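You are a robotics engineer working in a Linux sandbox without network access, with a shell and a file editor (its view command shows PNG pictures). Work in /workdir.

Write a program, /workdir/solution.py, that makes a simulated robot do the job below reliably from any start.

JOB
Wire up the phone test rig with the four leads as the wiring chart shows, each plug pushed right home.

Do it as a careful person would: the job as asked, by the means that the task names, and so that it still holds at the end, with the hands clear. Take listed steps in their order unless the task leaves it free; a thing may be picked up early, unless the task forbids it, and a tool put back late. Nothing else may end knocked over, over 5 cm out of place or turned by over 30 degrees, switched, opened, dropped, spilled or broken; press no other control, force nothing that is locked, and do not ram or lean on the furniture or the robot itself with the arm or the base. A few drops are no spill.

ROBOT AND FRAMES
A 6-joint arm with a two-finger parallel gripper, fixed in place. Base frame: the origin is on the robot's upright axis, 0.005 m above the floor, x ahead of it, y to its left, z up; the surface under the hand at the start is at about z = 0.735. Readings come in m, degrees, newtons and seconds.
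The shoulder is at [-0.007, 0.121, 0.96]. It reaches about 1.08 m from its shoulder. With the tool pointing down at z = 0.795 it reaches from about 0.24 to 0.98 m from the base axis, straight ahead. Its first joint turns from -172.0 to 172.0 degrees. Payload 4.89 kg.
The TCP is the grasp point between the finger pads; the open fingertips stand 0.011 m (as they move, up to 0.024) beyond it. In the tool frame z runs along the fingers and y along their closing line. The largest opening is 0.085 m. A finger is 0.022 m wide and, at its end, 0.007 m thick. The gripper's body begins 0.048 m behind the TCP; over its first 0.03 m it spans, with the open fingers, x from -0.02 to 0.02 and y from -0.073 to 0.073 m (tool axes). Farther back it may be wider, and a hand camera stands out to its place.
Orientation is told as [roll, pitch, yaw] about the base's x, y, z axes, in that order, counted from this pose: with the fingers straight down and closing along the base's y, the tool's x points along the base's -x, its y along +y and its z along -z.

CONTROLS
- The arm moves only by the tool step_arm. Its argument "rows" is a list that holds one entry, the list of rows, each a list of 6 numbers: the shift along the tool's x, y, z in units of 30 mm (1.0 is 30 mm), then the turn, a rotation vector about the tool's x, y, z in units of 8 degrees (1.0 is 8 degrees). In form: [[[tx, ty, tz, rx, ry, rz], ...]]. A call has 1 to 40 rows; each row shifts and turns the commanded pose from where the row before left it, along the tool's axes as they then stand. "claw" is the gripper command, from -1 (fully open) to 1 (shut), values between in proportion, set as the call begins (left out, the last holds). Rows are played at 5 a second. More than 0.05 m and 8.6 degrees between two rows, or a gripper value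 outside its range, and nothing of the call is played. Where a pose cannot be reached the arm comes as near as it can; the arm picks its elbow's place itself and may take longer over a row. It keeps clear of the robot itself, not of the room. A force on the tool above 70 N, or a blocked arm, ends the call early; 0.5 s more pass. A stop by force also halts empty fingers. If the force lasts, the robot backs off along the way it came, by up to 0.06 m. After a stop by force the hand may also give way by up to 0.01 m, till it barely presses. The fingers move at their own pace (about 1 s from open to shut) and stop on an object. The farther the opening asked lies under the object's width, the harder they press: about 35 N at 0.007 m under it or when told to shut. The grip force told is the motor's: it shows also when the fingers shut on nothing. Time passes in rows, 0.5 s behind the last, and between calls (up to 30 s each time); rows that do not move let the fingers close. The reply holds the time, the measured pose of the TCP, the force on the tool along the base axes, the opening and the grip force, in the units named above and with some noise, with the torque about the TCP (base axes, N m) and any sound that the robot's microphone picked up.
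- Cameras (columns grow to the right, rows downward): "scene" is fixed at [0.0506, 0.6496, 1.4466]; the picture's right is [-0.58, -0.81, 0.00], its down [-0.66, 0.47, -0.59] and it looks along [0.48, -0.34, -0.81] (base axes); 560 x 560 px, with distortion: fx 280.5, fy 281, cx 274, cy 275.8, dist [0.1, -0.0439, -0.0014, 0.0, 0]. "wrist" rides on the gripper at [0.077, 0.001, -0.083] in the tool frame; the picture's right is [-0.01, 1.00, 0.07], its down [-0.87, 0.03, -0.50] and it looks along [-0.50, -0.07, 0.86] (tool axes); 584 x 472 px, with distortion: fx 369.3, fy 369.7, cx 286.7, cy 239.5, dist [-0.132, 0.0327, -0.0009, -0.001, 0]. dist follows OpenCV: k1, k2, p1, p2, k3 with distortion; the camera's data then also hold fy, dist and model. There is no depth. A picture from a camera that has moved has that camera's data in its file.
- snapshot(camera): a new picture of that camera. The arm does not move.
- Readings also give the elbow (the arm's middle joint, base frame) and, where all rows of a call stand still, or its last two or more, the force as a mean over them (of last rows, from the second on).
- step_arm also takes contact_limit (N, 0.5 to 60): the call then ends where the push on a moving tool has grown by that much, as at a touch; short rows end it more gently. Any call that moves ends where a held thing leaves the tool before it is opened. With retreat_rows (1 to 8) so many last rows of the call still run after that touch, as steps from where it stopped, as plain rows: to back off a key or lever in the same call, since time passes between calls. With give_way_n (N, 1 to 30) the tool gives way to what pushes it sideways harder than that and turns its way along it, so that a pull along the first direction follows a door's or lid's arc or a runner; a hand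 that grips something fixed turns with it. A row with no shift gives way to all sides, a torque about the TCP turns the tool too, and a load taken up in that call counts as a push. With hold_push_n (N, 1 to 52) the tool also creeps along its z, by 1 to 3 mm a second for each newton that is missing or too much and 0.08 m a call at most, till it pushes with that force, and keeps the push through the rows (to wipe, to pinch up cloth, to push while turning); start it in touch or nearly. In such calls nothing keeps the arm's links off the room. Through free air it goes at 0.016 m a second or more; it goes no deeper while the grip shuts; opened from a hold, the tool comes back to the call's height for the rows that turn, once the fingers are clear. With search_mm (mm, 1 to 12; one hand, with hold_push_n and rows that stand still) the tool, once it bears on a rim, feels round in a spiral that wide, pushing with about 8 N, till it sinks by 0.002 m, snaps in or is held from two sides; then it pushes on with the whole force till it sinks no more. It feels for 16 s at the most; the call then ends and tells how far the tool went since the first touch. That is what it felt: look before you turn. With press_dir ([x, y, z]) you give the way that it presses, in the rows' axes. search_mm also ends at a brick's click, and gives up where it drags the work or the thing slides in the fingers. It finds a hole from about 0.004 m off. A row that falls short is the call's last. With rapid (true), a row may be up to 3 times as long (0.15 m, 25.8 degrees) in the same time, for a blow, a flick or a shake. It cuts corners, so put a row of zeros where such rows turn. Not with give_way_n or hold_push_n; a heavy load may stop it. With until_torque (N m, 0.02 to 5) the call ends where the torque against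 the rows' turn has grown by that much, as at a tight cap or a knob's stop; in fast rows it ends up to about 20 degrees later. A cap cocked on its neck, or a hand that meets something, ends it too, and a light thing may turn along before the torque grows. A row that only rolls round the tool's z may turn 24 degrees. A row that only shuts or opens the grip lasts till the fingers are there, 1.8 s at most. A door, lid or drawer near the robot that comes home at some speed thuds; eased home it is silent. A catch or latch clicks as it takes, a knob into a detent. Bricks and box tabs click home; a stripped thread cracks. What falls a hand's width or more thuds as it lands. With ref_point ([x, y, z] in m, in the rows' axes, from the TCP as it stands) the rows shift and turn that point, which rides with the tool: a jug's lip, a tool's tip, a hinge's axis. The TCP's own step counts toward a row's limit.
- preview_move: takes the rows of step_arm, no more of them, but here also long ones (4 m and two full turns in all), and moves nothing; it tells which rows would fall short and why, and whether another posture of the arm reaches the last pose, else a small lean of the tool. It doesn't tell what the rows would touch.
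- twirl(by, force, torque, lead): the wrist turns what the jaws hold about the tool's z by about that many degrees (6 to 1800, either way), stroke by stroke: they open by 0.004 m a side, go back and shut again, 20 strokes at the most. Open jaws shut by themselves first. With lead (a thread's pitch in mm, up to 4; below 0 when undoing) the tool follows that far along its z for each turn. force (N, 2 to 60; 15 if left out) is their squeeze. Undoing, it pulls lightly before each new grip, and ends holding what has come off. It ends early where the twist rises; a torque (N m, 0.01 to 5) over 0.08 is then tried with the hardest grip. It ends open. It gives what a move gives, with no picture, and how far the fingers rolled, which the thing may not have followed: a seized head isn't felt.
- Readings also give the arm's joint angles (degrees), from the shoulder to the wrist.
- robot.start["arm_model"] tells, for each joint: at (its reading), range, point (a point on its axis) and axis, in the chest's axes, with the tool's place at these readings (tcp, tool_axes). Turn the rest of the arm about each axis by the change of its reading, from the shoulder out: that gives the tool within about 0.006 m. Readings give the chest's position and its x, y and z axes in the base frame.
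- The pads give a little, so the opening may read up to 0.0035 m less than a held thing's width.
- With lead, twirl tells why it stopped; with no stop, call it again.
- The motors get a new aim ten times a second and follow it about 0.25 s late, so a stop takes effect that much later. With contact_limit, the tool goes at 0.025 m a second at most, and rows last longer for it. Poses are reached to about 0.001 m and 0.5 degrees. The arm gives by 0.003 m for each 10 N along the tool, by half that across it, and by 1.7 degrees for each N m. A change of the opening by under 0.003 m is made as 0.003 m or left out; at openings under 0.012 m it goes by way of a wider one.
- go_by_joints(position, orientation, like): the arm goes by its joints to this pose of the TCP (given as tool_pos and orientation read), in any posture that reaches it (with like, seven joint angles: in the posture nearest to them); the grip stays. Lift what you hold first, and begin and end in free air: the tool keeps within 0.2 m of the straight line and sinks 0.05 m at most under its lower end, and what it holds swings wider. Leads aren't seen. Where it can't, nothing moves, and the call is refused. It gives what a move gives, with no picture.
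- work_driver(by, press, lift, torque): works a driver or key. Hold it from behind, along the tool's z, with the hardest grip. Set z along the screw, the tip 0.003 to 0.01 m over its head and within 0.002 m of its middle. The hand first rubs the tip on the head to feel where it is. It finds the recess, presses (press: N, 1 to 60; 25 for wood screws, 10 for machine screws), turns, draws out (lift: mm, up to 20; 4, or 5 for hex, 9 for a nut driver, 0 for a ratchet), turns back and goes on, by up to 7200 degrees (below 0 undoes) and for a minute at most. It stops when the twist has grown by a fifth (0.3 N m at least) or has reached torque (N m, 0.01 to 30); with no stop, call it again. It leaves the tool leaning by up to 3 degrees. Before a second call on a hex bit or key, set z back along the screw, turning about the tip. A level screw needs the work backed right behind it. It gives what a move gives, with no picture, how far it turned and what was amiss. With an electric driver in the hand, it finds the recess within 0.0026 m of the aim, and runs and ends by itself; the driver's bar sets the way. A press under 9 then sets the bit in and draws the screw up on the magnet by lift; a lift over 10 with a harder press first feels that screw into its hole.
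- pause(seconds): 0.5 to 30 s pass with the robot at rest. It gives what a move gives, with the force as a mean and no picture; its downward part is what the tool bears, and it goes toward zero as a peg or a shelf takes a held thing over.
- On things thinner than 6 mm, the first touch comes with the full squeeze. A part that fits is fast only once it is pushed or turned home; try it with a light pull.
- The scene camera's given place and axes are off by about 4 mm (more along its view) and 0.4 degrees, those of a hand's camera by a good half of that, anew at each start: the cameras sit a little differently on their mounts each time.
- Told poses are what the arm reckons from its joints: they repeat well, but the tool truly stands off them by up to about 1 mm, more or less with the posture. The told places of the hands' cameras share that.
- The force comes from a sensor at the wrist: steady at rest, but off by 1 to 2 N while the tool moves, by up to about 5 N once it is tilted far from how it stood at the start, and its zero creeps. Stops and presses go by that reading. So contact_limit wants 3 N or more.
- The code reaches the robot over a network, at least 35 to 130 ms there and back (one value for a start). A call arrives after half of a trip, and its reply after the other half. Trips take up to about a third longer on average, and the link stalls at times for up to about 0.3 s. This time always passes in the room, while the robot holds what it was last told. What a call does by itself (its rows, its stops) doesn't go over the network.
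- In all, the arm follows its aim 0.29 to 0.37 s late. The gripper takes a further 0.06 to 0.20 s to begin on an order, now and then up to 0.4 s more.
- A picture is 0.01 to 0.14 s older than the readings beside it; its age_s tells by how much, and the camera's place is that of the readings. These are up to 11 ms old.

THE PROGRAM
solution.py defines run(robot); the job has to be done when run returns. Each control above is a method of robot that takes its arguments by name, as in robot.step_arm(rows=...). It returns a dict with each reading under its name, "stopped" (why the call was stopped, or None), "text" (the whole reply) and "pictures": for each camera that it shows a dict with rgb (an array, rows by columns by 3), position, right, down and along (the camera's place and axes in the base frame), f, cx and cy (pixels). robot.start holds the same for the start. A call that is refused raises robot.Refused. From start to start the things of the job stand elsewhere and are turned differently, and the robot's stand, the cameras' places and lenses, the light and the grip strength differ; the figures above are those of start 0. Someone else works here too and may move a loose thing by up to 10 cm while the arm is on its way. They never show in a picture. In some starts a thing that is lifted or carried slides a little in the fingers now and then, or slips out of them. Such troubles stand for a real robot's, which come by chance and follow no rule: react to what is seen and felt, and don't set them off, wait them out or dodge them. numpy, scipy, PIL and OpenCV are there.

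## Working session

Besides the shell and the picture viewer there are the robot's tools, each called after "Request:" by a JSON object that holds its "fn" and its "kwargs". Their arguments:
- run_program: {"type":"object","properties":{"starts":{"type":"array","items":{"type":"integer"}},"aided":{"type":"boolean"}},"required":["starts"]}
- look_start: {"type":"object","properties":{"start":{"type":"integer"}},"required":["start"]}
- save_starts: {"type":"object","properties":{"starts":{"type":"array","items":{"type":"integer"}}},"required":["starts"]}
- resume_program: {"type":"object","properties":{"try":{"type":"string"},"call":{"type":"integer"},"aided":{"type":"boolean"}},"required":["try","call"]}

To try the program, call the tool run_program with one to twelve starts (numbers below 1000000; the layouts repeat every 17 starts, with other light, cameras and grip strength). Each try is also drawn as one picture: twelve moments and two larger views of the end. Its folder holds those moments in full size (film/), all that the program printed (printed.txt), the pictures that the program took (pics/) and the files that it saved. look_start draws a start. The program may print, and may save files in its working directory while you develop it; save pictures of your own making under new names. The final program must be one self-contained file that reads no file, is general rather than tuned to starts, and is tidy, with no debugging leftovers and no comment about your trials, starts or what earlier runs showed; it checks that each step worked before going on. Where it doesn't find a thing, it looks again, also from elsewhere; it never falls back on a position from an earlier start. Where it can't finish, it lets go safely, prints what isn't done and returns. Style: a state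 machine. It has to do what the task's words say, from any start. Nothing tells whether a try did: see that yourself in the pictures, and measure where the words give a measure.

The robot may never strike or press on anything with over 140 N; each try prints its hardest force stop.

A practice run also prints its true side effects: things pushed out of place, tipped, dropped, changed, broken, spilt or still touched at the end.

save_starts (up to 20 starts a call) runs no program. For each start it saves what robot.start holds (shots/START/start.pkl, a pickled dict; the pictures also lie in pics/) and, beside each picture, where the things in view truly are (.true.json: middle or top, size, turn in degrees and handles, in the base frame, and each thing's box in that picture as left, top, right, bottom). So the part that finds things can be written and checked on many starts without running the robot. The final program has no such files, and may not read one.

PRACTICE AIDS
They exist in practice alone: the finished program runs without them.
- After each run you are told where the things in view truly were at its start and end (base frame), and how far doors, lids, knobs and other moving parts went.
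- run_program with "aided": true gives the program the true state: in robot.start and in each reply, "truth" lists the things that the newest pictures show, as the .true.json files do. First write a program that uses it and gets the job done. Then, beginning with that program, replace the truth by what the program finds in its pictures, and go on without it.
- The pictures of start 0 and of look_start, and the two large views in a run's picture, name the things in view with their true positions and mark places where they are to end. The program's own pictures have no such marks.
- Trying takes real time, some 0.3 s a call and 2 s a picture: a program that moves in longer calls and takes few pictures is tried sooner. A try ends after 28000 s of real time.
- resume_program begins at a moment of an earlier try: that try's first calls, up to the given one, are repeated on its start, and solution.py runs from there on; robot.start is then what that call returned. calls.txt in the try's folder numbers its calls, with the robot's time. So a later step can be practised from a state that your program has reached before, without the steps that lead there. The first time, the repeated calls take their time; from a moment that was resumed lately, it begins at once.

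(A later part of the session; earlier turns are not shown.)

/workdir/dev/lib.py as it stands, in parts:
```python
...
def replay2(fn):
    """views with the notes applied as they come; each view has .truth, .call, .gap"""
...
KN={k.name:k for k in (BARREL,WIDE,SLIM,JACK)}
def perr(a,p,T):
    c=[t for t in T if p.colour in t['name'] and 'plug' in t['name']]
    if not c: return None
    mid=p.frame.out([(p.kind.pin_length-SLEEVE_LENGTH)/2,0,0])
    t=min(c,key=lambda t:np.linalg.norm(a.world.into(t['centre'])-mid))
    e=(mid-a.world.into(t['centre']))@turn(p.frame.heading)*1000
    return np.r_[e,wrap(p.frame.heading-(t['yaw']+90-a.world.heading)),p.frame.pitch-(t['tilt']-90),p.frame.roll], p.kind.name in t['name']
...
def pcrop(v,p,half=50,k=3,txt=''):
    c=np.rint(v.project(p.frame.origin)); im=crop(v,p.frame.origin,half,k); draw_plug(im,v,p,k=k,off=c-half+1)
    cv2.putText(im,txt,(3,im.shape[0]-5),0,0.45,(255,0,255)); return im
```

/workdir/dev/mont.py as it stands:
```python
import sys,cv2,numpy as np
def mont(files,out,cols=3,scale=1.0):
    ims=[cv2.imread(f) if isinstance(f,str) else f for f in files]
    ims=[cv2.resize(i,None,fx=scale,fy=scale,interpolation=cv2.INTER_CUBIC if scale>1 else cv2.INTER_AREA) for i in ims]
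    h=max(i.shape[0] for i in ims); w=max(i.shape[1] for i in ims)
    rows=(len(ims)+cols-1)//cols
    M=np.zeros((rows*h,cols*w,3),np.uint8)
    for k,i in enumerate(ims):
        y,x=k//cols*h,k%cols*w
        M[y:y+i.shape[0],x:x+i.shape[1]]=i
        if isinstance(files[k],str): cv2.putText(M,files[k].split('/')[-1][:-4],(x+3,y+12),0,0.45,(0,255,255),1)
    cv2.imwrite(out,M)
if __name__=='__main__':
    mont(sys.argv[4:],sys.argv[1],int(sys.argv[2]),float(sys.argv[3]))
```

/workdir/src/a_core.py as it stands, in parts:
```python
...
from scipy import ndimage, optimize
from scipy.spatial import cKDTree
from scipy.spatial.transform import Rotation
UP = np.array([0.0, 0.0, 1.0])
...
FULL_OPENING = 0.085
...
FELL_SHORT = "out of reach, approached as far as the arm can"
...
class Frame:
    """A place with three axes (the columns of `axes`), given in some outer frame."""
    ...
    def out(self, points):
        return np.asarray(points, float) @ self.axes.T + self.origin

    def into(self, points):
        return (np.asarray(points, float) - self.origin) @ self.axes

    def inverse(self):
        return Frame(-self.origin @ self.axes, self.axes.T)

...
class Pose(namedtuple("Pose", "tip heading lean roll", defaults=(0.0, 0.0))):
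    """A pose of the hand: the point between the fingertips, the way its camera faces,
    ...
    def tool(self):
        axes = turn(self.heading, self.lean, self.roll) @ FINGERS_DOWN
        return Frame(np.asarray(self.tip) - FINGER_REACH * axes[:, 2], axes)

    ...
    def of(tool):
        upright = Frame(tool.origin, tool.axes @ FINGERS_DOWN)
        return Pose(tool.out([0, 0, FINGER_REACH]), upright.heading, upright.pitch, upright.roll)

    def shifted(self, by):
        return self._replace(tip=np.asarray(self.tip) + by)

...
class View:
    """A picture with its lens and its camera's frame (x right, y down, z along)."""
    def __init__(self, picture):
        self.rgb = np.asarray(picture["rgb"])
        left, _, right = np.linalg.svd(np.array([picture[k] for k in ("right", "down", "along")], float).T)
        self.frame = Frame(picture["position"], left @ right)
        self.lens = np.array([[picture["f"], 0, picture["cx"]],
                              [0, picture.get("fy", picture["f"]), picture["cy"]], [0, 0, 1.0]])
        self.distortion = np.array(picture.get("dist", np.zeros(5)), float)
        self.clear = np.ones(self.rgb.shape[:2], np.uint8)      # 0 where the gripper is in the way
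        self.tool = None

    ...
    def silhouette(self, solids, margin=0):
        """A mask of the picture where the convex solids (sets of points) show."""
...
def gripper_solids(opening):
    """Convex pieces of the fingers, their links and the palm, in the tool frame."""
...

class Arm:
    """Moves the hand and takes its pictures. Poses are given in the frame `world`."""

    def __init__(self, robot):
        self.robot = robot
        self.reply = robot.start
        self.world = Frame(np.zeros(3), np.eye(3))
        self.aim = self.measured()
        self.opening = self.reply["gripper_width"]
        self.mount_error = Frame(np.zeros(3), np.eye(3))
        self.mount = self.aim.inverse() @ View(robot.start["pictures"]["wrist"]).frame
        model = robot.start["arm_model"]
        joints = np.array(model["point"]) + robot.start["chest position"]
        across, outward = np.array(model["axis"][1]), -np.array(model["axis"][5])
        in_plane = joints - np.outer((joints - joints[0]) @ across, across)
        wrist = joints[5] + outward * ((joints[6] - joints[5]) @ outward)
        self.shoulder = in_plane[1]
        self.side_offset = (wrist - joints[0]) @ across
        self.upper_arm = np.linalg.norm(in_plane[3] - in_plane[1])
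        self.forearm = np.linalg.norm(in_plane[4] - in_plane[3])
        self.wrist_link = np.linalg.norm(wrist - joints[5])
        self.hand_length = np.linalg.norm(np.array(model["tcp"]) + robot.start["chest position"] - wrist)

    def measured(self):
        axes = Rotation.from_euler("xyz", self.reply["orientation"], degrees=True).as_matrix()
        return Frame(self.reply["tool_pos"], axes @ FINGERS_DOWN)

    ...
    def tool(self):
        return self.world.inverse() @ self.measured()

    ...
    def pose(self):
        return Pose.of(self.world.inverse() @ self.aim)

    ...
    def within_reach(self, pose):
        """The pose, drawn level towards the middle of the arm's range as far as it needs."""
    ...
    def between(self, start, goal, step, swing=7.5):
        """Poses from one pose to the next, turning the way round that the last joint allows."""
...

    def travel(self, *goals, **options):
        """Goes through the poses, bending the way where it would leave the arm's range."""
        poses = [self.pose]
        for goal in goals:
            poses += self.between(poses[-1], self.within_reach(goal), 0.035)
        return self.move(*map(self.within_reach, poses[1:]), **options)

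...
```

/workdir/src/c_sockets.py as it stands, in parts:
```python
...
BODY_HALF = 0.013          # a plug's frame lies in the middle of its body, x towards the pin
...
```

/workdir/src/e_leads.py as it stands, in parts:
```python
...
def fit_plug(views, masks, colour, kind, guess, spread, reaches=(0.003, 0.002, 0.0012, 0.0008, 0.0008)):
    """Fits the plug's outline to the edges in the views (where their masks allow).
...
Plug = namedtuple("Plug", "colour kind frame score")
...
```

View /workdir/v/a.png

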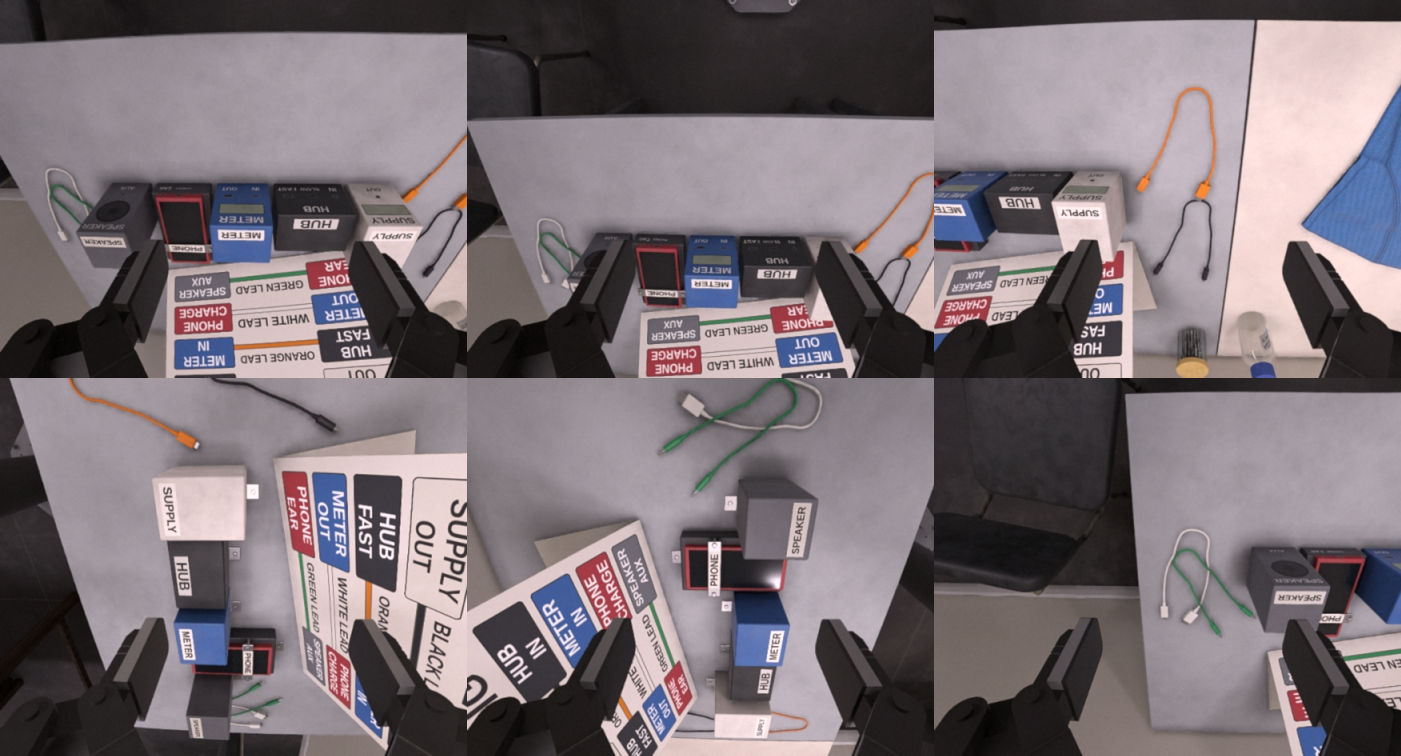

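```bash
cd /workdir
python3 - <<'E'
import re
p='/workdir/src/a_core.py'; s=open(p).read()
a=s.index("    def travel(self, *goals, **options):")
s=s[:a]+'''    def way(self, *goals, step=0.035):
        """Poses along a way through the goals, bent where it would leave the arm's range."""
        poses = [self.pose]
        for goal in goals:
            poses += self.between(poses[-1], self.within_reach(goal), step)
        return [self.within_reach(pose) for pose in poses[1:]]

    def travel(self, *goals, step=0.035, **options):
        """Goes through free air; raises Stopped if something ends the move early."""
        if not self.move(*self.way(*goals, step=step), **options):
            raise Stopped(self.reply["stopped"] or FELL_SHORT)
        self.trim_aim()

    def move(self, *goals, step=0.04, rest=0, opening=None, **options):
        """Goes straight through the poses; returns False if the move was stopped on the way."""
        if opening is not None:
            options["claw"] = float(1 - 2 * opening / FULL_OPENING)
        poses = [self.pose]
        for goal in goals:
            poses += self.between(poses[-1], goal, step)
        aims = [self.world @ pose.tool() for pose in poses + poses[-1:] * rest]
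        for first in range(0, len(aims) - 1, 40):
            batch = aims[first:first + 41]
            steps = [before.inverse() @ after for before, after in zip(batch, batch[1:])]
            rows = [(np.r_[s.origin / 0.03, Rotation.from_matrix(s.axes).as_rotvec(degrees=True) / 8]).tolist()
                    for s in steps]
            self.reply = self.robot.step_arm(rows=[rows], **options)
            self.aim = batch[-1]
            if self.reply["stopped"] or FELL_SHORT in self.reply:
                self.aim = self.measured()
                return False
        return True

    def trim_aim(self):
        """The reckoned aim drifts from the robot's: in free air, this draws it back to the readings."""
        error = self.aim.inverse() @ self.measured()
        part_turn = Rotation.from_rotvec(0.3 * Rotation.from_matrix(error.axes).as_rotvec())
        self.aim = self.aim @ Frame(0.4 * error.origin, part_turn.as_matrix())

    def grip(self, opening):
        self.move(rest=1, opening=opening)

    def lowest_point(self):
        return self.tool.out(np.vstack(gripper_solids(self.gap)))[:, 2].min()

    def feel_down(self, depth):
        """Lowers the fingers till they touch; returns the height of what they touch, or None."""
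        if self.move(self.pose.shifted(-depth * UP), step=0.0012, contact_limit=4):
            return None
        self.move(self.pose.shifted(-0.001 * UP), rest=1)
        return self.lowest_point()

    def look(self):
        return self.wrist_view(self.robot.snapshot(camera="wrist")["pictures"]["wrist"])

    def wrist_view(self, picture):
        view = self.place(View(picture))
        view.clear = ~view.silhouette([view.tool.out(solid) for solid in gripper_solids(self.gap)], 9)
        return view

    def place(self, view):
        """Sets a view of the hand's camera into the frame `world`."""
        told = self.world.inverse() @ view.told
        view.tool, view.frame = told @ self.mount.inverse(), told @ self.mount_error
        return view

    def scene_view(self, picture=None):
        view = View(picture or self.robot.snapshot(camera="scene")["pictures"]["scene"])
        view.frame = self.world.inverse() @ view.told
        return view


'''
s=s.replace('''        self.frame = Frame(picture["position"], left @ right)''','''        self.told = self.frame = Frame(picture["position"], left @ right)''')
s=s.replace('''        self.opening = self.reply["gripper_width"]\n''','')
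s=s.replace('''class Arm:
''','''class Stopped(Exception):
    """A move through free air ended early."""


class Arm:
''')
s=s.replace("from scipy.spatial import cKDTree","from scipy.spatial import ConvexHull")
open(p,'w').write(s)
E
cat > dev/t_hand.py <<'E'
from lib import *
HELD_SPREAD=np.array([0.003,0.001,0.0015,0.5,6.0,0.5])
ims=[]
for f in sorted(glob.glob('runs/0*/log.pkl')):
    if f<'runs/008': continue
    a,V=replay2(f); last=None
    for v in V:
        if not 0.009<v.gap<0.0185: continue
        tip=Pose.of(v.tool).tip
        T=[t for t in v.truth if 'plug' in t['name'] and np.linalg.norm(a.world.into(t['centre'])-tip)<.012]
        if not T or (-0.031<tip[1]<0 and abs(Pose.of(v.tool).heading-90)<2): continue
        if last is not None and np.linalg.norm(tip-last)<.002: continue
        last=tip
        col,kn,_=T[0]['name'].split(); k=KN[kn]; lean=Pose.of(v.tool).lean
        held=Pose(np.array([-.003,0,.0040 if lean<17 else .005]),0,round(lean)).tool().inverse()@Frame([0,0,k.thickness/2],np.eye(3))
        mask=~v.silhouette([v.tool.out(s) for s in gripper_solids(k.width-.002)],0)
        fr,ag=fit_plug([v],[mask],col,k,v.tool@held,HELD_SPREAD)
        p=Plug(col,k,fr,ag); e,_=perr(a,p,T); e0,_=perr(a,p._replace(frame=v.tool@held),T)
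        d=((v.tool@held).into(fr.out([BODY_HALF+k.pin_length,0,0]))-[BODY_HALF+k.pin_length,0,0])*1000
        print(f[5:16],v.call,col,kn,'v%.2f'%tip[1],'%.2f'%ag,'err',e[[0,1,2,4]].round(1),'prior',e0[[0,1,2,4]].round(1),'pin',d.round(1))
        ims.append(pcrop(v,p,60,2,col))
mont(ims[:60:2]+ims[-10:],'v/a.png',8,1)
E
python3 dev/t_hand.py
```

```text
008_start3/ 32 black barrel v0.00 0.92 err [-1.4 -0.6 -1.1  1.5] prior [-0.  -0.5 -0.5  0.3] pin [-1.4 -0.1 -0. ]
008_start3/ 71 black barrel v-0.09 0.89 err [-2.  -0.1 -0.7  1.6] prior [-0.4 -0.1 -0.2  0.4] pin [-1.6  0.  -0.1]
008_start3/ 107 orange wide v0.08 0.88 err [-0.6 -0.4 -2.3 -1.2] prior [-0.1 -0.3 -1.7  0. ] pin [-0.5 -0.1 -1. ]
008_start3/ 146 orange slim v-0.10 0.88 err [-1.2 -0.2 -1.1 -1.5] prior [-0.3 -0.2 -0.6  0. ] pin [-0.9 -0.  -1.1]
008_start3/ 217 white slim v0.08 0.59 err [-1.9 -0.4 -1.2 -3.4] prior [-1.  -0.6 -0.8 -0.2] pin [-0.9  0.2 -1.6]
008_start3/ 220 white slim v0.02 0.81 err [-2.4 -0.4 -0.7 -2.2] prior [-0.3 -0.5  0.2  3.5] pin [-2.3 -0.1 -3.1]
008_start3/ 236 white slim v0.04 0.75 err [-2.6 -0.8 -1.  -2.7] prior [-0.7 -1.  -0.1  2.8] pin [-2.1  0.  -3. ]
009_start14 32 black barrel v0.13 0.82 err [-3.4  0.6  3.  -0.8] prior [-1.7 -0.1  3.7  0. ] pin [-1.7  0.7 -1. ]
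009_start14 35 black barrel v-0.09 0.42 err [-3.7  1.5  2.6 -1.9] prior [-2.   1.   3.4 -0.8] pin [-1.7  0.5 -1.2]
009_start14 38 black barrel v-0.04 0.38 err [-4.1 -0.3  3.4 -2. ] prior [-2.5 -0.7  4.1 -0.7] pin [-1.7  0.4 -1.3]
009_start14 119 orange wide v-0.05 0.79 err [-0.5  0.1  0.  -1.5] prior [ 0.1 -0.1  0.4  0.1] pin [-0.6  0.2 -1. ]
009_start14 122 orange wide v-0.10 0.87 err [-0.2  0.7  0.4  0.6] prior [0.6 0.1 0.9 0.2] pin [-0.8  0.6 -0.3]
009_start14 125 orange wide v-0.04 0.83 err [-0.5  0.1 -0.4 -0.2] prior [ 0.1 -0.5 -0.   0.1] pin [-0.6  0.7 -0.5]
009_start14 129 orange wide v-0.09 0.90 err [-0.1  0.1 -0.7  0.9] prior [ 0.9 -0.2 -0.3 -0. ] pin [-1.   0.4 -0.1]
009_start14 132 orange wide v-0.04 0.87 err [-0.8  0.6 -0.2 -0.2] prior [-0.1 -0.1  0.2  0.2] pin [-0.7  0.7 -0.6]
009_start14 136 orange wide v-0.09 0.90 err [-0.9  0.7  0.5 -1.5] prior [ 0.4  0.2  0.8 -6.9] pin [-1.4  0.5  1.9]
009_start14 139 orange wide v-0.05 0.84 err [-1.  -0.2  0.2 -2. ] prior [ 0.2 -0.7  0.5 -7.1] pin [-1.2  0.5  1.8]
009_start14 150 orange wide v-0.16 0.87 err [-0.9  1.   0.6 -1.7] prior [ 0.6  0.4  0.8 -6.7] pin [-1.5  0.6  1.7]
009_start14 152 orange wide v-0.15 0.86 err [-1.2  0.7  0.2 -1.5] prior [ 0.2  0.1  0.5 -7.1] pin [-1.5  0.6  1.8]
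009_start14 157 orange wide v-0.16 0.88 err [-0.8  0.  -0.2 -1.5] prior [ 1.  -0.3 -0.  -6.5] pin [-1.8  0.4  1.7]
009_start14 160 orange wide v-0.04 0.88 err [-1.1  0.6  0.4 -1.6] prior [ 0.2 -0.   0.6 -6.7] pin [-1.5  0.7  1.8]
009_start14 164 orange wide v-0.15 0.87 err [-0.8  1.1  0.8 -1.5] prior [ 0.8  0.5  1.1 -7. ] pin [-1.6  0.5  1.9]
009_start14 166 orange wide v-0.18 0.86 err [-0.9  0.4  0.7 -1.5] prior [ 0.6 -0.1  1.  -7. ] pin [-1.6  0.5  1.9]
009_start14 171 orange wide v-0.15 0.86 err [-1.7 -0.3  1.1 -2.8] prior [  0.9  -0.6   1.2 -12.1] pin [-2.9  0.3  3.6]
009_start14 174 orange wide v-0.05 0.79 err [-1.6  0.1  1.4 -3.2] prior [  0.2  -0.6   1.7 -11.9] pin [-2.1  0.7  3.2]
009_start14 178 orange wide v-0.24 0.74 err [-1.3  0.8  1.1 -5.3] prior [  0.4   0.1   1.4 -12. ] pin [-1.8  0.7  2.4]
009_start14 181 orange wide v-0.04 0.80 err [-1.9  0.1  0.9 -3.1] prior [ -0.1  -0.6   1.2 -11.9] pin [-2.1  0.6  3.2]
009_start14 185 orange wide v-0.16 0.79 err [-1.5 -0.7  0.6 -3.7] prior [  0.4  -1.    0.9 -12.3] pin [-2.1  0.3  3.1]
009_start14 188 orange wide v-0.04 0.80 err [-2.3  0.6  0.7 -3. ] prior [ -0.5   0.    1.1 -11.8] pin [-2.1  0.6  3.2]
009_start3/ 32 black barrel v0.00 0.89 err [-0.3 -0.2 -0.9  2.8] prior [-0.3 -0.7 -1.  -0. ] pin [-0.   0.5  1.2]
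009_start3/ 35 black barrel v-0.09 0.47 err [-0.9  1.4 -0.4  2.8] prior [-1.1  0.8 -1.  -3.3] pin [0.1 0.5 3. ]
009_start3/ 38 black barrel v-0.04 0.50 err [-0.6 -0.1 -0.6  3.1] prior [-0.8 -0.5 -1.2 -2.9] pin [0.1 0.4 3. ]
009_start3/ 42 black barrel v-0.10 0.40 err [-0.6  0.4 -0.9  2.4] prior [-0.9  0.1 -1.5 -3.1] pin [0.2 0.3 2.8]
009_start3/ 45 black barrel v-0.05 0.50 err [-0.6  0.  -0.4  3. ] prior [-0.8 -0.4 -0.9 -3.1] pin [0.1 0.4 3. ]
009_start3/ 49 black barrel v-0.10 0.36 err [-0.2  0.4  0.1  6.5] prior [-0.6  0.1 -1.2 -3. ] pin [0.  0.3 5.1]
009_start3/ 52 black barrel v-0.04 0.49 err [-0.3 -0.4 -0.6  2.2] prior [-0.4 -0.8 -1.3 -4.7] pin [-0.   0.4  3.5]
009_start3/ 56 black barrel v-0.10 0.32 err [-0.4  0.2 -0.6  0.3] prior [-0.9  0.  -1.4 -5.1] pin [0.4 0.2 2.9]
009_start3/ 59 black barrel v-0.04 0.52 err [-0.4 -0.1 -0.4  2.4] prior [-0.5 -0.5 -1.  -4.8] pin [-0.1  0.4  3.5]
009_start3/ 63 black barrel v-0.16 0.48 err [-0.5  1.2 -0.1  0.9] prior [-0.7  0.7 -1.3 -9. ] pin [-0.   0.4  5.1]
009_start3/ 66 black barrel v-0.05 0.42 err [-0.2  0.4 -0.6  0.3] prior [-0.3  0.  -1.7 -9.1] pin [-0.2  0.4  4.9]
009_start3/ 70 black barrel v-0.16 0.32 err [ -2.    0.4  -2.1 -17.1] prior [ -0.6   0.2  -1.2 -12. ] pin [-1.5  0.2 -2.9]
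009_start3/ 73 black barrel v-0.05 0.33 err [-0.7  0.3 -0.8 -5. ] prior [  0.   -0.2  -1.4 -12.3] pin [-0.9  0.5  3.5]
009_start3/ 77 black barrel v-0.15 0.53 err [-0.4  0.4 -0.8 -3. ] prior [ -0.7  -0.1  -2.4 -15.1] pin [-0.2  0.5  6.5]
009_start3/ 80 black barrel v-0.05 0.37 err [ -2.1  -0.4  -1.9 -13.2] prior [ -0.6  -0.8  -1.5 -15. ] pin [-1.5  0.4  0.4]
009_start3/ 84 black barrel v-0.15 0.41 err [ -1.   -0.3  -2.3 -21.2] prior [  0.1   0.   -1.5 -15.1] pin [-1.2 -0.4 -3.2]
009_start3/ 87 black barrel v-0.05 0.37 err [ -2.    0.1  -1.9 -15.8] prior [ -0.1  -0.3  -1.4 -18. ] pin [-1.9  0.4  0.4]
009_start3/ 91 black barrel v-0.24 0.47 err [  2.1   0.2  -0.2 -12.6] prior [ -0.7   0.1  -1.8 -18. ] pin [2.7 0.1 3.8]
009_start3/ 94 black barrel v-0.05 0.37 err [ -2.9  -0.3  -1.6 -15.9] prior [ -1.   -0.7  -1.1 -18. ] pin [-2.   0.4  0.4]
009_start3/ 98 black barrel v-0.24 0.37 err [ -1.8   0.8  -2.  -14.2] prior [ -0.1   0.5  -1.7 -18.1] pin [-1.8  0.3  1.3]
009_start3/ 101 black barrel v-0.05 0.42 err [ -3.1  -0.1  -1.5 -17.4] prior [ -0.5  -0.6  -0.8 -20.1] pin [-2.7  0.5  0.4]
009_start3/ 119 orange wide v0.08 0.95 err [-0.1  0.2 -1.5 -0.5] prior [-0.1 -0.3 -1.5  0. ] pin [ 0.1  0.5 -0.2]
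009_start3/ 122 orange wide v-0.10 0.95 err [-0.4  1.  -1.4  0.4] prior [-0.4  0.3 -1.3  0. ] pin [-0.   0.6  0.1]
009_start3/ 125 orange wide v-0.04 0.94 err [ 0.1  0.3 -0.7  0.1] prior [ 0.1 -0.2 -0.7  0.5] pin [ 0.   0.5 -0.2]
009_start3/ 129 orange wide v-0.09 0.92 err [ 0.   0.6 -1.   0.5] prior [ 0.1  0.3 -0.9  0.1] pin [-0.1  0.3  0.1]
009_start3/ 132 orange wide v-0.04 0.95 err [-0.8  0.2 -0.9 -0. ] prior [-0.8 -0.3 -0.8  0.4] pin [-0.   0.5 -0.2]
009_start3/ 136 orange wide v-0.09 0.95 err [-0.5  1.2 -1.8  0.3] prior [-0.3  0.5 -1.7  0. ] pin [-0.2  0.6  0. ]
009_start3/ 139 orange wide v-0.04 0.93 err [ 0.2 -0.  -1.4 -0.2] prior [ 0.3 -0.5 -1.3  0.3] pin [-0.1  0.5 -0.2]
009_start3/ 143 orange wide v-0.10 0.93 err [-0.2  0.4 -0.8  0.4] prior [ 0.   0.  -0.7  0.2] pin [-0.2  0.3 -0. ]
009_start3/ 146 orange wide v-0.05 0.94 err [-0.4  0.3 -1.4 -0.6] prior [-0.3 -0.2 -1.3 -0.2] pin [-0.1  0.5 -0.3]
009_start3/ 150 orange wide v-0.16 0.96 err [-1.3  0.8 -1.   0.2] prior [-1.   0.1 -0.9  0. ] pin [-0.2  0.6 -0.1]
009_start3/ 153 orange wide v-0.05 0.92 err [-0.7 -0.3 -1.3 -0.8] prior [-0.3 -0.8 -1.1 -2.8] pin [-0.4  0.5  0.6]
009_start3/ 157 orange wide v-0.16 0.87 err [-1.1  1.1 -0.3 -1.1] prior [-0.3  0.7 -0.  -6.7] pin [-0.9  0.4  1.9]
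009_start3/ 160 orange wide v-0.05 0.89 err [-1.3 -0.5 -0.8 -1.7] prior [-0.7 -1.1 -0.5 -7.1] pin [-0.7  0.6  1.8]
009_start3/ 164 orange wide v-0.15 0.88 err [-2.   0.8 -1.2 -1.2] prior [-1.1  0.  -1.  -7. ] pin [-1.   0.7  2. ]
009_start3/ 167 orange wide v-0.05 0.86 err [-1.8  0.1 -0.3 -2.8] prior [ -0.5  -0.3  -0.  -11. ] pin [-1.6  0.4  2.9]
009_start3/ 171 orange wide v-0.15 0.85 err [-1.9  0.3 -0.5 -2.4] prior [ -0.6  -0.1   0.  -10.8] pin [-1.6  0.4  2.8]
009_start3/ 174 orange wide v-0.04 0.84 err [-2.4  0.1 -0.4 -2.5] prior [ -1.1  -0.4  -0.1 -10.8] pin [-1.6  0.5  3. ]
009_start3/ 178 orange wide v-0.24 0.84 err [-2.8  1.  -0.2 -2.5] prior [ -1.5   0.3   0.3 -11. ] pin [-1.5  0.6  2.9]
009_start3/ 181 orange wide v-0.04 0.84 err [-1.6 -0.4 -0.5 -2.6] prior [ -0.4  -0.9  -0.1 -11. ] pin [-1.5  0.5  2.9]
009_start3/ 185 orange wide v-0.24 0.84 err [-1.4  0.5 -0.3 -2.5] prior [ -0.1   0.1   0.2 -11. ] pin [-1.5  0.4  2.9]
009_start3/ 188 orange wide v-0.04 0.84 err [-2.2  0.1 -0.5 -2.2] prior [ -0.9  -0.4  -0.  -10.6] pin [-1.5  0.5  2.9]
009_start6/ 32 black barrel v-0.04 0.72 err [-0.5  0.8 -0.2  3.2] prior [ 0.2  0.7 -0.3  0.1] pin [-0.8  0.1  1.4]
009_start6/ 35 black barrel v-0.10 0.50 err [ 0.5 -0.1 -0.5  3.5] prior [ 1.4 -0.4 -0.6 -0.4] pin [-0.9  0.3  1.7]
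009_start6/ 38 black barrel v-0.04 0.41 err [-0.4  1.9 -0.2  2.9] prior [ 0.4  1.7 -0.2  0.2] pin [-0.7  0.2  1.1]
009_start6/ 42 black barrel v-0.10 0.36 err [ 0.7 -0.9 -0.6  0.5] prior [ 0.8 -1.  -0.6  0.2] pin [-0.1  0.1  0.1]
009_start6/ 45 black barrel v-0.05 0.38 err [-0.6  1.5 -1.   2.9] prior [ 0.2  1.3 -1.   0.2] pin [-0.8  0.2  1. ]
009_start6/ 49 black barrel v-0.09 0.52 err [ 0.2 -0.2  0.2  3.3] prior [ 1.1 -0.6  0.2  0.3] pin [-0.9  0.4  1.2]
009_start6/ 52 black barrel v-0.05 0.39 err [-0.7  1.7 -0.6  2.9] prior [ 0.1  1.5 -0.5  0.3] pin [-0.8  0.1  1. ]
009_start6/ 56 black barrel v-0.10 0.29 err [ 1.4 -0.6 -0.5 -3. ] prior [ 0.7 -0.5 -0.6  0.3] pin [ 0.7 -0.1 -1.3]
009_start6/ 59 black barrel v-0.05 0.39 err [ 0.1  1.3 -0.9  2.5] prior [ 1.   1.1 -0.9 -0.1] pin [-0.9  0.2  1. ]
009_start6/ 63 black barrel v-0.16 0.52 err [ 0.4  0.2 -0.3  3.5] prior [ 1.4 -0.2 -0.3  0.4] pin [-1.   0.3  1.2]
009_start6/ 66 black barrel v-0.05 0.39 err [-0.4  1.7 -0.8  2.5] prior [ 0.5  1.5 -0.7  0. ] pin [-0.9  0.2  0.9]
009_start6/ 70 black barrel v-0.16 0.35 err [ 1.7 -1.2  0.  -5. ] prior [ 0.6 -1.4 -0.1  0.1] pin [ 1.   0.2 -1.9]
009_start6/ 73 black barrel v-0.05 0.40 err [-0.2  1.1 -0.9  2.5] prior [ 0.8  0.9 -0.8 -0.1] pin [-1.   0.2  0.9]
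009_start6/ 77 black barrel v-0.15 0.45 err [-0.   0.  -0.5  3.4] prior [ 1.1 -0.4 -0.5  0.4] pin [-1.1  0.3  1.2]
009_start6/ 80 black barrel v-0.05 0.40 err [-0.8  1.2 -0.8  2.8] prior [ 0.2  1.  -0.7  0.3] pin [-1.   0.2  0.9]
009_start6/ 84 black barrel v-0.15 0.31 err [ 0.6 -0.6 -1.   1.2] prior [ 1.3 -0.8 -0.9 -0. ] pin [-0.7  0.2  0.4]
009_start6/ 87 black barrel v-0.05 0.39 err [-0.   1.6 -0.6  2.7] prior [ 1.   1.4 -0.5  0.2] pin [-1.   0.1  0.9]
009_start6/ 91 black barrel v-0.24 0.74 err [ 1.1 -0.  -1.   0.4] prior [ 1.4 -0.1 -0.9  0.3] pin [-0.3  0.  -0. ]
009_start6/ 94 black barrel v-0.05 0.41 err [-0.8  1.7 -1.1  2.8] prior [ 0.2  1.5 -1.   0.2] pin [-1.   0.2  0.9]
009_start6/ 98 black barrel v-0.24 0.44 err [-0.3 -0.6 -1.2  2.8] prior [ 0.7 -0.8 -1.   0.3] pin [-1.   0.1  0.8]
009_start6/ 101 black barrel v-0.04 0.39 err [-0.5  1.6 -0.9  2.6] prior [ 0.5  1.4 -0.8  0.1] pin [-1.1  0.2  0.9]
009_start6/ 119 orange wide v0.00 0.95 err [-0.7  0.8 -0.6 -0.1] prior [-1.   0.6 -0.7  0.1] pin [0.3 0.2 0. ]
009_start6/ 122 orange wide v-0.10 0.93 err [ 0.9  0.2 -0.4  1.6] prior [ 0.9 -0.1 -0.5  0.4] pin [0.  0.3 0.6]
009_start6/ 125 orange wide v-0.04 0.93 err [ 0.1  1.2 -1.5  0.3] prior [-0.1  1.1 -1.6  0. ] pin [0.3 0.2 0.2]
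009_start6/ 129 orange wide v-0.09 0.96 err [-0.4 -0.7 -0.8  1.2] prior [-0.3 -0.8 -1.   0. ] pin [-0.1  0.1  0.6]
009_start6/ 132 orange wide v-0.04 0.94 err [-0.2  1.  -1.2 -0.2] prior [-0.3  0.8 -1.2 -0.1] pin [ 0.1  0.2 -0. ]
009_start6/ 136 orange wide v-0.09 0.95 err [ 0.9  0.  -0.4  1.3] prior [ 0.9 -0.2 -0.5  0.3] pin [-0.1  0.2  0.5]
009_start6/ 139 orange wide v-0.04 0.91 err [-0.4  0.4 -0.9 -0. ] prior [-0.5  0.3 -0.9  0.3] pin [ 0.1  0.1 -0.1]
009_start6/ 143 orange wide v-0.09 0.96 err [-0.1 -0.2 -0.8  0.7] prior [ 0.1 -0.2 -0.8  0.2] pin [-0.2  0.   0.2]
009_start6/ 146 orange wide v-0.04 0.94 err [ 0.3  1.4 -1.3  0. ] prior [ 0.3  1.1 -1.3  0.1] pin [-0.   0.3 -0. ]
009_start6/ 150 orange wide v-0.16 0.93 err [ 0.5 -0.6 -0.9  0.9] prior [ 0.7 -0.9 -0.9  0.2] pin [-0.2  0.2  0.3]
009_start6/ 153 orange wide v-0.04 0.91 err [-0.   0.8 -0.4  0.3] prior [-0.   0.7 -0.3  0.3] pin [-0.   0.1 -0.1]
009_start6/ 157 orange wide v-0.16 0.96 err [-0.7 -0.5 -1.4  1. ] prior [-0.4 -0.5 -1.3  0.2] pin [-0.3  0.   0.3]
009_start6/ 160 orange wide v-0.04 0.94 err [-0.4  1.3 -0.6 -0.4] prior [-0.2  1.  -0.5 -0.2] pin [-0.2  0.3 -0.1]
009_start6/ 164 orange wide v-0.15 0.92 err [ 0.9 -0.1 -0.3  0.6] prior [ 1.1 -0.4 -0.2  0.3] pin [-0.2  0.3  0. ]
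009_start6/ 167 orange wide v-0.05 0.91 err [-0.   1.6 -1.1  0.1] prior [ 0.1  1.4 -1.   0.3] pin [-0.1  0.2 -0.2]
009_start6/ 171 orange wide v-0.15 0.91 err [-0.8 -0.1 -1.2  0.6] prior [-0.5 -0.2 -1.1  0.2] pin [-0.4  0.1  0. ]
009_start6/ 174 orange wide v-0.05 0.89 err [ 0.2  1.3 -0.7 -0.2] prior [ 0.4  1.1 -0.5  0.1] pin [-0.2  0.3 -0.3]
009_start6/ 178 orange wide v-0.24 0.90 err [ 0.5  0.6 -1.3  0.1] prior [ 1.   0.3 -1.1  0.2] pin [-0.5  0.3 -0.2]
009_start6/ 181 orange wide v-0.04 0.90 err [-0.1  1.7 -0.5 -0.5] prior [ 0.1  1.5 -0.3 -0.1] pin [-0.2  0.2 -0.4]
009_start6/ 185 orange wide v-0.24 0.91 err [-0.  -0.2 -1.2  0.1] prior [ 0.2 -0.3 -0.9  0.3] pin [-0.2  0.1 -0.3]
009_start6/ 188 orange wide v-0.04 0.90 err [-0.6  1.2 -1.5 -0.3] prior [-0.3  0.9 -1.3  0. ] pin [-0.2  0.3 -0.3]
009_start7/ 32 black barrel v0.23 0.90 err [1.7 0.2 0.1 3.4] prior [ 0.8 -0.2 -0.5  0.2] pin [0.8 0.4 1.9]
009_start7/ 35 black barrel v-0.09 0.41 err [2.9 0.7 1.6 4.5] prior [0.6 0.2 0.2 0.2] pin [2.2 0.5 3.1]
009_start7/ 38 black barrel v-0.04 0.57 err [ 1.9 -0.3  0.8  3. ] prior [ 1.1 -0.7  0.2  0.3] pin [0.7 0.4 1.6]
009_start7/ 42 black barrel v-0.09 0.44 err [0.8 0.4 0.2 2.1] prior [ 0.2 -0.  -0.2  0.3] pin [0.6 0.3 1.1]
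009_start7/ 45 black barrel v-0.05 0.47 err [2.2 0.3 0.2 3. ] prior [ 1.6 -0.1 -0.4  0.3] pin [0.7 0.3 1.7]
009_start7/ 49 black barrel v-0.10 0.33 err [4.  0.6 2.  4. ] prior [0.3 0.2 0.1 0.5] pin [3.6 0.4 3.3]
009_start7/ 52 black barrel v-0.05 0.53 err [ 1.7 -0.4  0.2  2.9] prior [ 1.  -0.7 -0.3  0.3] pin [0.6 0.3 1.5]
009_start7/ 56 black barrel v-0.10 0.24 err [ 1.7  0.5 -0.2  0.4] prior [ 0.7  0.1 -0.7  0.4] pin [1.  0.4 0.5]
009_start7/ 59 black barrel v-0.05 0.50 err [ 2.  -0.3  0.5  2.9] prior [ 1.4 -0.7 -0.   0.2] pin [0.6 0.4 1.6]
009_start7/ 63 black barrel v-0.16 0.34 err [ 0.6  1.  -0.   2.1] prior [ 0.   0.4 -0.4  0.3] pin [0.5 0.6 1.2]
009_start7/ 66 black barrel v-0.05 0.49 err [2.1 0.6 0.6 3. ] prior [ 1.6  0.2  0.1 -0.5] pin [0.5 0.3 2. ]
009_start7/ 70 black barrel v-0.16 0.27 err [ 0.8  0.5 -0.2  3. ] prior [ 0.5  0.3 -0.6  0.5] pin [0.2 0.2 1.4]
009_start7/ 73 black barrel v-0.05 0.49 err [1.6 0.5 0.2 2.9] prior [ 1.1  0.1 -0.3  0.3] pin [0.5 0.4 1.5]
009_start7/ 77 black barrel v-0.15 0.36 err [4.1 0.5 1.9 4.3] prior [0.8 0.1 0.2 0.3] pin [3.2 0.4 3.3]
009_start7/ 80 black barrel v-0.05 0.51 err [1.5 0.4 0.8 2.9] prior [0.9 0.1 0.3 0.4] pin [0.5 0.3 1.4]
009_start7/ 84 black barrel v-0.15 0.29 err [0.9 0.6 0.5 2.3] prior [0.6 0.4 0.2 0.3] pin [0.3 0.2 1. ]
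009_start7/ 87 black barrel v-0.04 0.51 err [ 1.7  0.  -0.1  3. ] prior [ 1.2 -0.3 -0.6 -0.5] pin [0.4 0.3 1.9]
009_start7/ 91 black barrel v-0.24 0.64 err [ 0.9 -0.1  1.1  6.1] prior [ 1.2 -0.3  0.7  0.4] pin [-0.4  0.2  2.7]
009_start7/ 94 black barrel v-0.04 0.51 err [1.8 0.2 0.8 2.8] prior [ 1.4 -0.1  0.4  0.2] pin [0.5 0.3 1.5]
009_start7/ 98 black barrel v-0.24 0.46 err [1.6 0.4 0.7 1.9] prior [1.2 0.1 0.4 0.1] pin [0.4 0.3 1. ]
009_start7/ 101 black barrel v-0.04 0.51 err [2.2 0.5 0.9 3. ] prior [1.8 0.2 0.5 0.3] pin [0.4 0.4 1.5]
009_start7/ 119 orange wide v0.03 0.95 err [2.2 0.8 0.1 0.4] prior [ 0.8  0.5 -0.5  0.3] pin [1.4 0.4 0.6]
009_start7/ 122 orange wide v-0.10 0.96 err [1.5 0.2 0.1 1.7] prior [ 0.4 -0.3 -0.4  0.3] pin [1.  0.4 1.1]
009_start7/ 125 orange wide v-0.05 0.94 err [2.3 0.  0.4 0.6] prior [ 1.  -0.2 -0.1  0.2] pin [1.3 0.3 0.7]
009_start7/ 129 orange wide v-0.09 0.98 err [1.3 0.9 0.1 1.7] prior [ 0.4  0.7 -0.4  0.4] pin [1.  0.3 1. ]
009_start7/ 132 orange wide v-0.04 0.96 err [ 2.4 -0.3  0.1  0.6] prior [ 1.2 -0.7 -0.4  0.3] pin [1.2 0.4 0.6]
009_start7/ 136 orange wide v-0.09 0.95 err [1.2 0.5 0.5 1.6] prior [ 0.3 -0.   0.   0.4] pin [0.9 0.5 0.9]
009_start7/ 139 orange wide v-0.04 0.94 err [2.5 0.4 0.4 0.4] prior [ 1.3  0.1 -0.1  0.2] pin [1.1 0.3 0.6]
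009_start7/ 143 orange wide v-0.09 0.98 err [ 1.2  0.4 -0.3  1.9] prior [ 0.4 -0.  -0.8 -0.4] pin [0.7 0.4 1.4]
009_start7/ 146 orange wide v-0.04 0.94 err [ 1.9  0.  -0.1  0.8] prior [ 0.9 -0.4 -0.7 -0.5] pin [1.  0.4 1. ]
009_start7/ 150 orange wide v-0.16 0.96 err [0.5 0.3 0.5 1.5] prior [-0.3 -0.2  0.1  0.3] pin [0.8 0.5 0.9]
009_start7/ 153 orange wide v-0.05 0.92 err [2.3 0.7 0.1 0.7] prior [ 1.4  0.3 -0.3  0.2] pin [0.9 0.3 0.6]
009_start7/ 157 orange wide v-0.16 0.99 err [ 0.9  0.1 -0.4  1.5] prior [ 0.3 -0.3 -0.8  0.3] pin [0.6 0.3 0.8]
009_start7/ 160 orange wide v-0.04 0.95 err [ 2.1  0.8 -0.1  0.8] prior [ 1.3  0.4 -0.5  0.4] pin [0.8 0.4 0.5]
009_start7/ 164 orange wide v-0.15 0.94 err [ 0.8  0.9 -0.   1.3] prior [ 0.2  0.4 -0.4  0.3] pin [0.6 0.5 0.7]
009_start7/ 167 orange wide v-0.04 0.95 err [2.  0.8 0.6 0.5] prior [1.2 0.4 0.2 0.2] pin [0.7 0.3 0.4]
009_start7/ 171 orange wide v-0.15 0.98 err [ 1.3  0.8 -0.7  1.4] prior [ 0.8  0.4 -0.9  0.3] pin [0.4 0.3 0.7]
009_start7/ 174 orange wide v-0.05 0.95 err [ 1.7  0.3 -0.   0.5] prior [ 1.  -0.1 -0.3  0.2] pin [0.7 0.4 0.4]
009_start7/ 178 orange wide v-0.24 0.90 err [1.  0.7 0.1 0.5] prior [ 0.6  0.2 -0.2  0.3] pin [0.4 0.5 0.4]
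009_start7/ 181 orange wide v-0.04 0.92 err [ 1.6  0.1 -0.1  0.8] prior [ 1.  -0.3 -0.5 -0.3] pin [0.6 0.4 0.8]
009_start7/ 185 orange wide v-0.24 0.96 err [1.3 0.2 0.  0.7] prior [ 0.8 -0.2 -0.3  0.3] pin [0.4 0.4 0.4]
009_start7/ 188 orange wide v-0.04 0.93 err [ 1.9 -0.1  0.2  0.7] prior [ 1.3 -0.5 -0.1  0.4] pin [0.6 0.4 0.4]
010_start6/ 192 orange wide v-0.08 0.93 err [ 0.5  1.5 -0.7  1.3] prior [ 0.3  0.8 -0.9  0.1] pin [0.1 0.6 0.6]
011_start3/ 50 orange wide v-0.03 0.98 err [ 0.8 -1.2 -1.5  0.6] prior [-0.2 -0.9 -1.9  0.2] pin [ 0.9 -0.3  0.5]
012_start10 34 green jack v-0.04 0.89 err [-1.6  0.3 -0.6 -1.3] prior [ 0.7  0.1  0.  -0. ] pin [-2.3  0.1 -1.2]
012_start10 36 green jack v-0.09 0.90 err [-1.2 -0.2 -0.8 -1.6] prior [ 1.  -0.4 -0.1  0.1] pin [-2.2  0.2 -1.5]
012_start10 38 green jack v-0.04 0.90 err [-1.9 -0.3 -1.2 -1.3] prior [ 0.3 -0.5 -0.5  0.1] pin [-2.2  0.1 -1.3]
012_start10 79 green jack v-0.03 0.90 err [-1.6  0.6 -0.9 -1. ] prior [ 0.4  0.4 -0.3  0.1] pin [-2.1  0.2 -1.1]
012_start10 106 black barrel v0.21 0.82 err [-1.8  0.6 -2.6  2.9] prior [ 0.5  0.3 -2.2 -0.3] pin [-2.4  0.2  0.9]
012_start10 112 black barrel v-0.09 0.75 err [-1.9 -0.2 -1.5  0.3] prior [ 0.  -0.3 -1.8 -7.3] pin [-2.1  0.1  3.4]
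012_start10 114 black barrel v-0.04 0.82 err [-1.1 -0.3 -1.5 -0.9] prior [ 0.5 -0.5 -1.9 -7.2] pin [-1.7  0.1  2.8]
012_start10 182 orange wide v0.16 0.91 err [-1.1  0.1 -3.1 -1.5] prior [ 0.1 -0.2 -2.4 -0.4] pin [-1.2  0.2 -1.1]
012_start10 188 orange wide v-0.08 0.85 err [-1.2  0.4 -2.4 -1.5] prior [ 0.3  0.2 -1.7 -4.4] pin [-1.5  0.1  0.5]
012_start10 190 orange wide v-0.04 0.87 err [-1.7 -0.4 -2.1 -1.1] prior [-0.1 -0.5 -1.5 -4.4] pin [-1.6  0.1  0.6]
012_start10 258 orange slim v-0.10 0.85 err [-1.9 -0.  -1.8 -2.1] prior [-0.1 -0.2 -0.9  0. ] pin [-1.8  0.2 -1.7]
012_start10 260 orange slim v-0.08 0.85 err [-1.6  0.1 -1.9 -2.2] prior [ 0.1 -0.2 -1.  -0.1] pin [-1.7  0.2 -1.7]
012_start10 262 orange slim v-0.03 0.86 err [-2.3  0.5 -1.9 -1.7] prior [-0.5  0.2 -1.   0.2] pin [-1.7  0.2 -1.6]
012_start9/ 34 green jack v-0.05 0.94 err [ 0.5  0.5  0.2 -0.1] prior [ 0.3 -0.1  0.1 -0.1] pin [0.2 0.5 0. ]
012_start9/ 36 green jack v-0.09 0.91 err [-0.1 -0.1 -0.1  0.8] prior [-0.  -0.7 -0.1 -0.1] pin [-0.   0.6  0.4]
012_start9/ 38 green jack v-0.04 0.95 err [-0.1  0.1 -0.4 -0.5] prior [-0.3 -0.4 -0.5 -0.6] pin [0.2 0.5 0.1]
012_start9/ 79 green jack v-0.04 0.86 err [-0.   0.3 -0.1  0.2] prior [-0.4 -0.3 -0.2 -0.8] pin [0.3 0.6 0.6]
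012_start9/ 106 black barrel v0.18 0.80 err [-0.4  0.8  0.1  3.2] prior [0.4 0.3 0.2 0.1] pin [-0.9  0.5  1.2]
012_start9/ 112 black barrel v-0.09 0.72 err [-0.8  0.6 -0.3  3.2] prior [ 0.1  0.1 -0.3  0.1] pin [-0.9  0.5  1.2]
012_start9/ 114 black barrel v-0.04 0.77 err [-0.2  0.2 -0.3  3.4] prior [ 0.7 -0.3 -0.3  0. ] pin [-0.9  0.4  1.3]
012_start9/ 182 orange wide v0.07 0.91 err [ 0.6 -0.6 -1.4  0.1] prior [ 0.8 -1.2 -1.2  0.1] pin [-0.2  0.6 -0.2]
012_start9/ 188 orange wide v-0.08 0.94 err [ 0.6  0.6 -0.8  0.7] prior [ 0.9  0.1 -0.7 -0.4] pin [-0.3  0.5  0.3]
012_start9/ 190 orange wide v-0.04 0.95 err [ 0.2  0.2 -1.7  1. ] prior [ 0.5 -0.3 -1.5  0.4] pin [-0.3  0.5  0. ]
012_start9/ 258 orange slim v-0.10 0.96 err [-0.3 -0.  -0.3 -0.3] prior [-0.1 -0.6 -0.1 -0.1] pin [-0.2  0.5 -0.2]
012_start9/ 260 orange slim v-0.08 0.96 err [ 0.2 -0.3 -1.3 -0.2] prior [ 0.3 -0.9 -1.1 -0.1] pin [-0.1  0.6 -0.2]
012_start9/ 262 orange slim v-0.03 0.98 err [ 0.4 -0.3 -0.5  0. ] prior [ 0.6 -0.9 -0.4 -0.1] pin [-0.2  0.6 -0.1]
```

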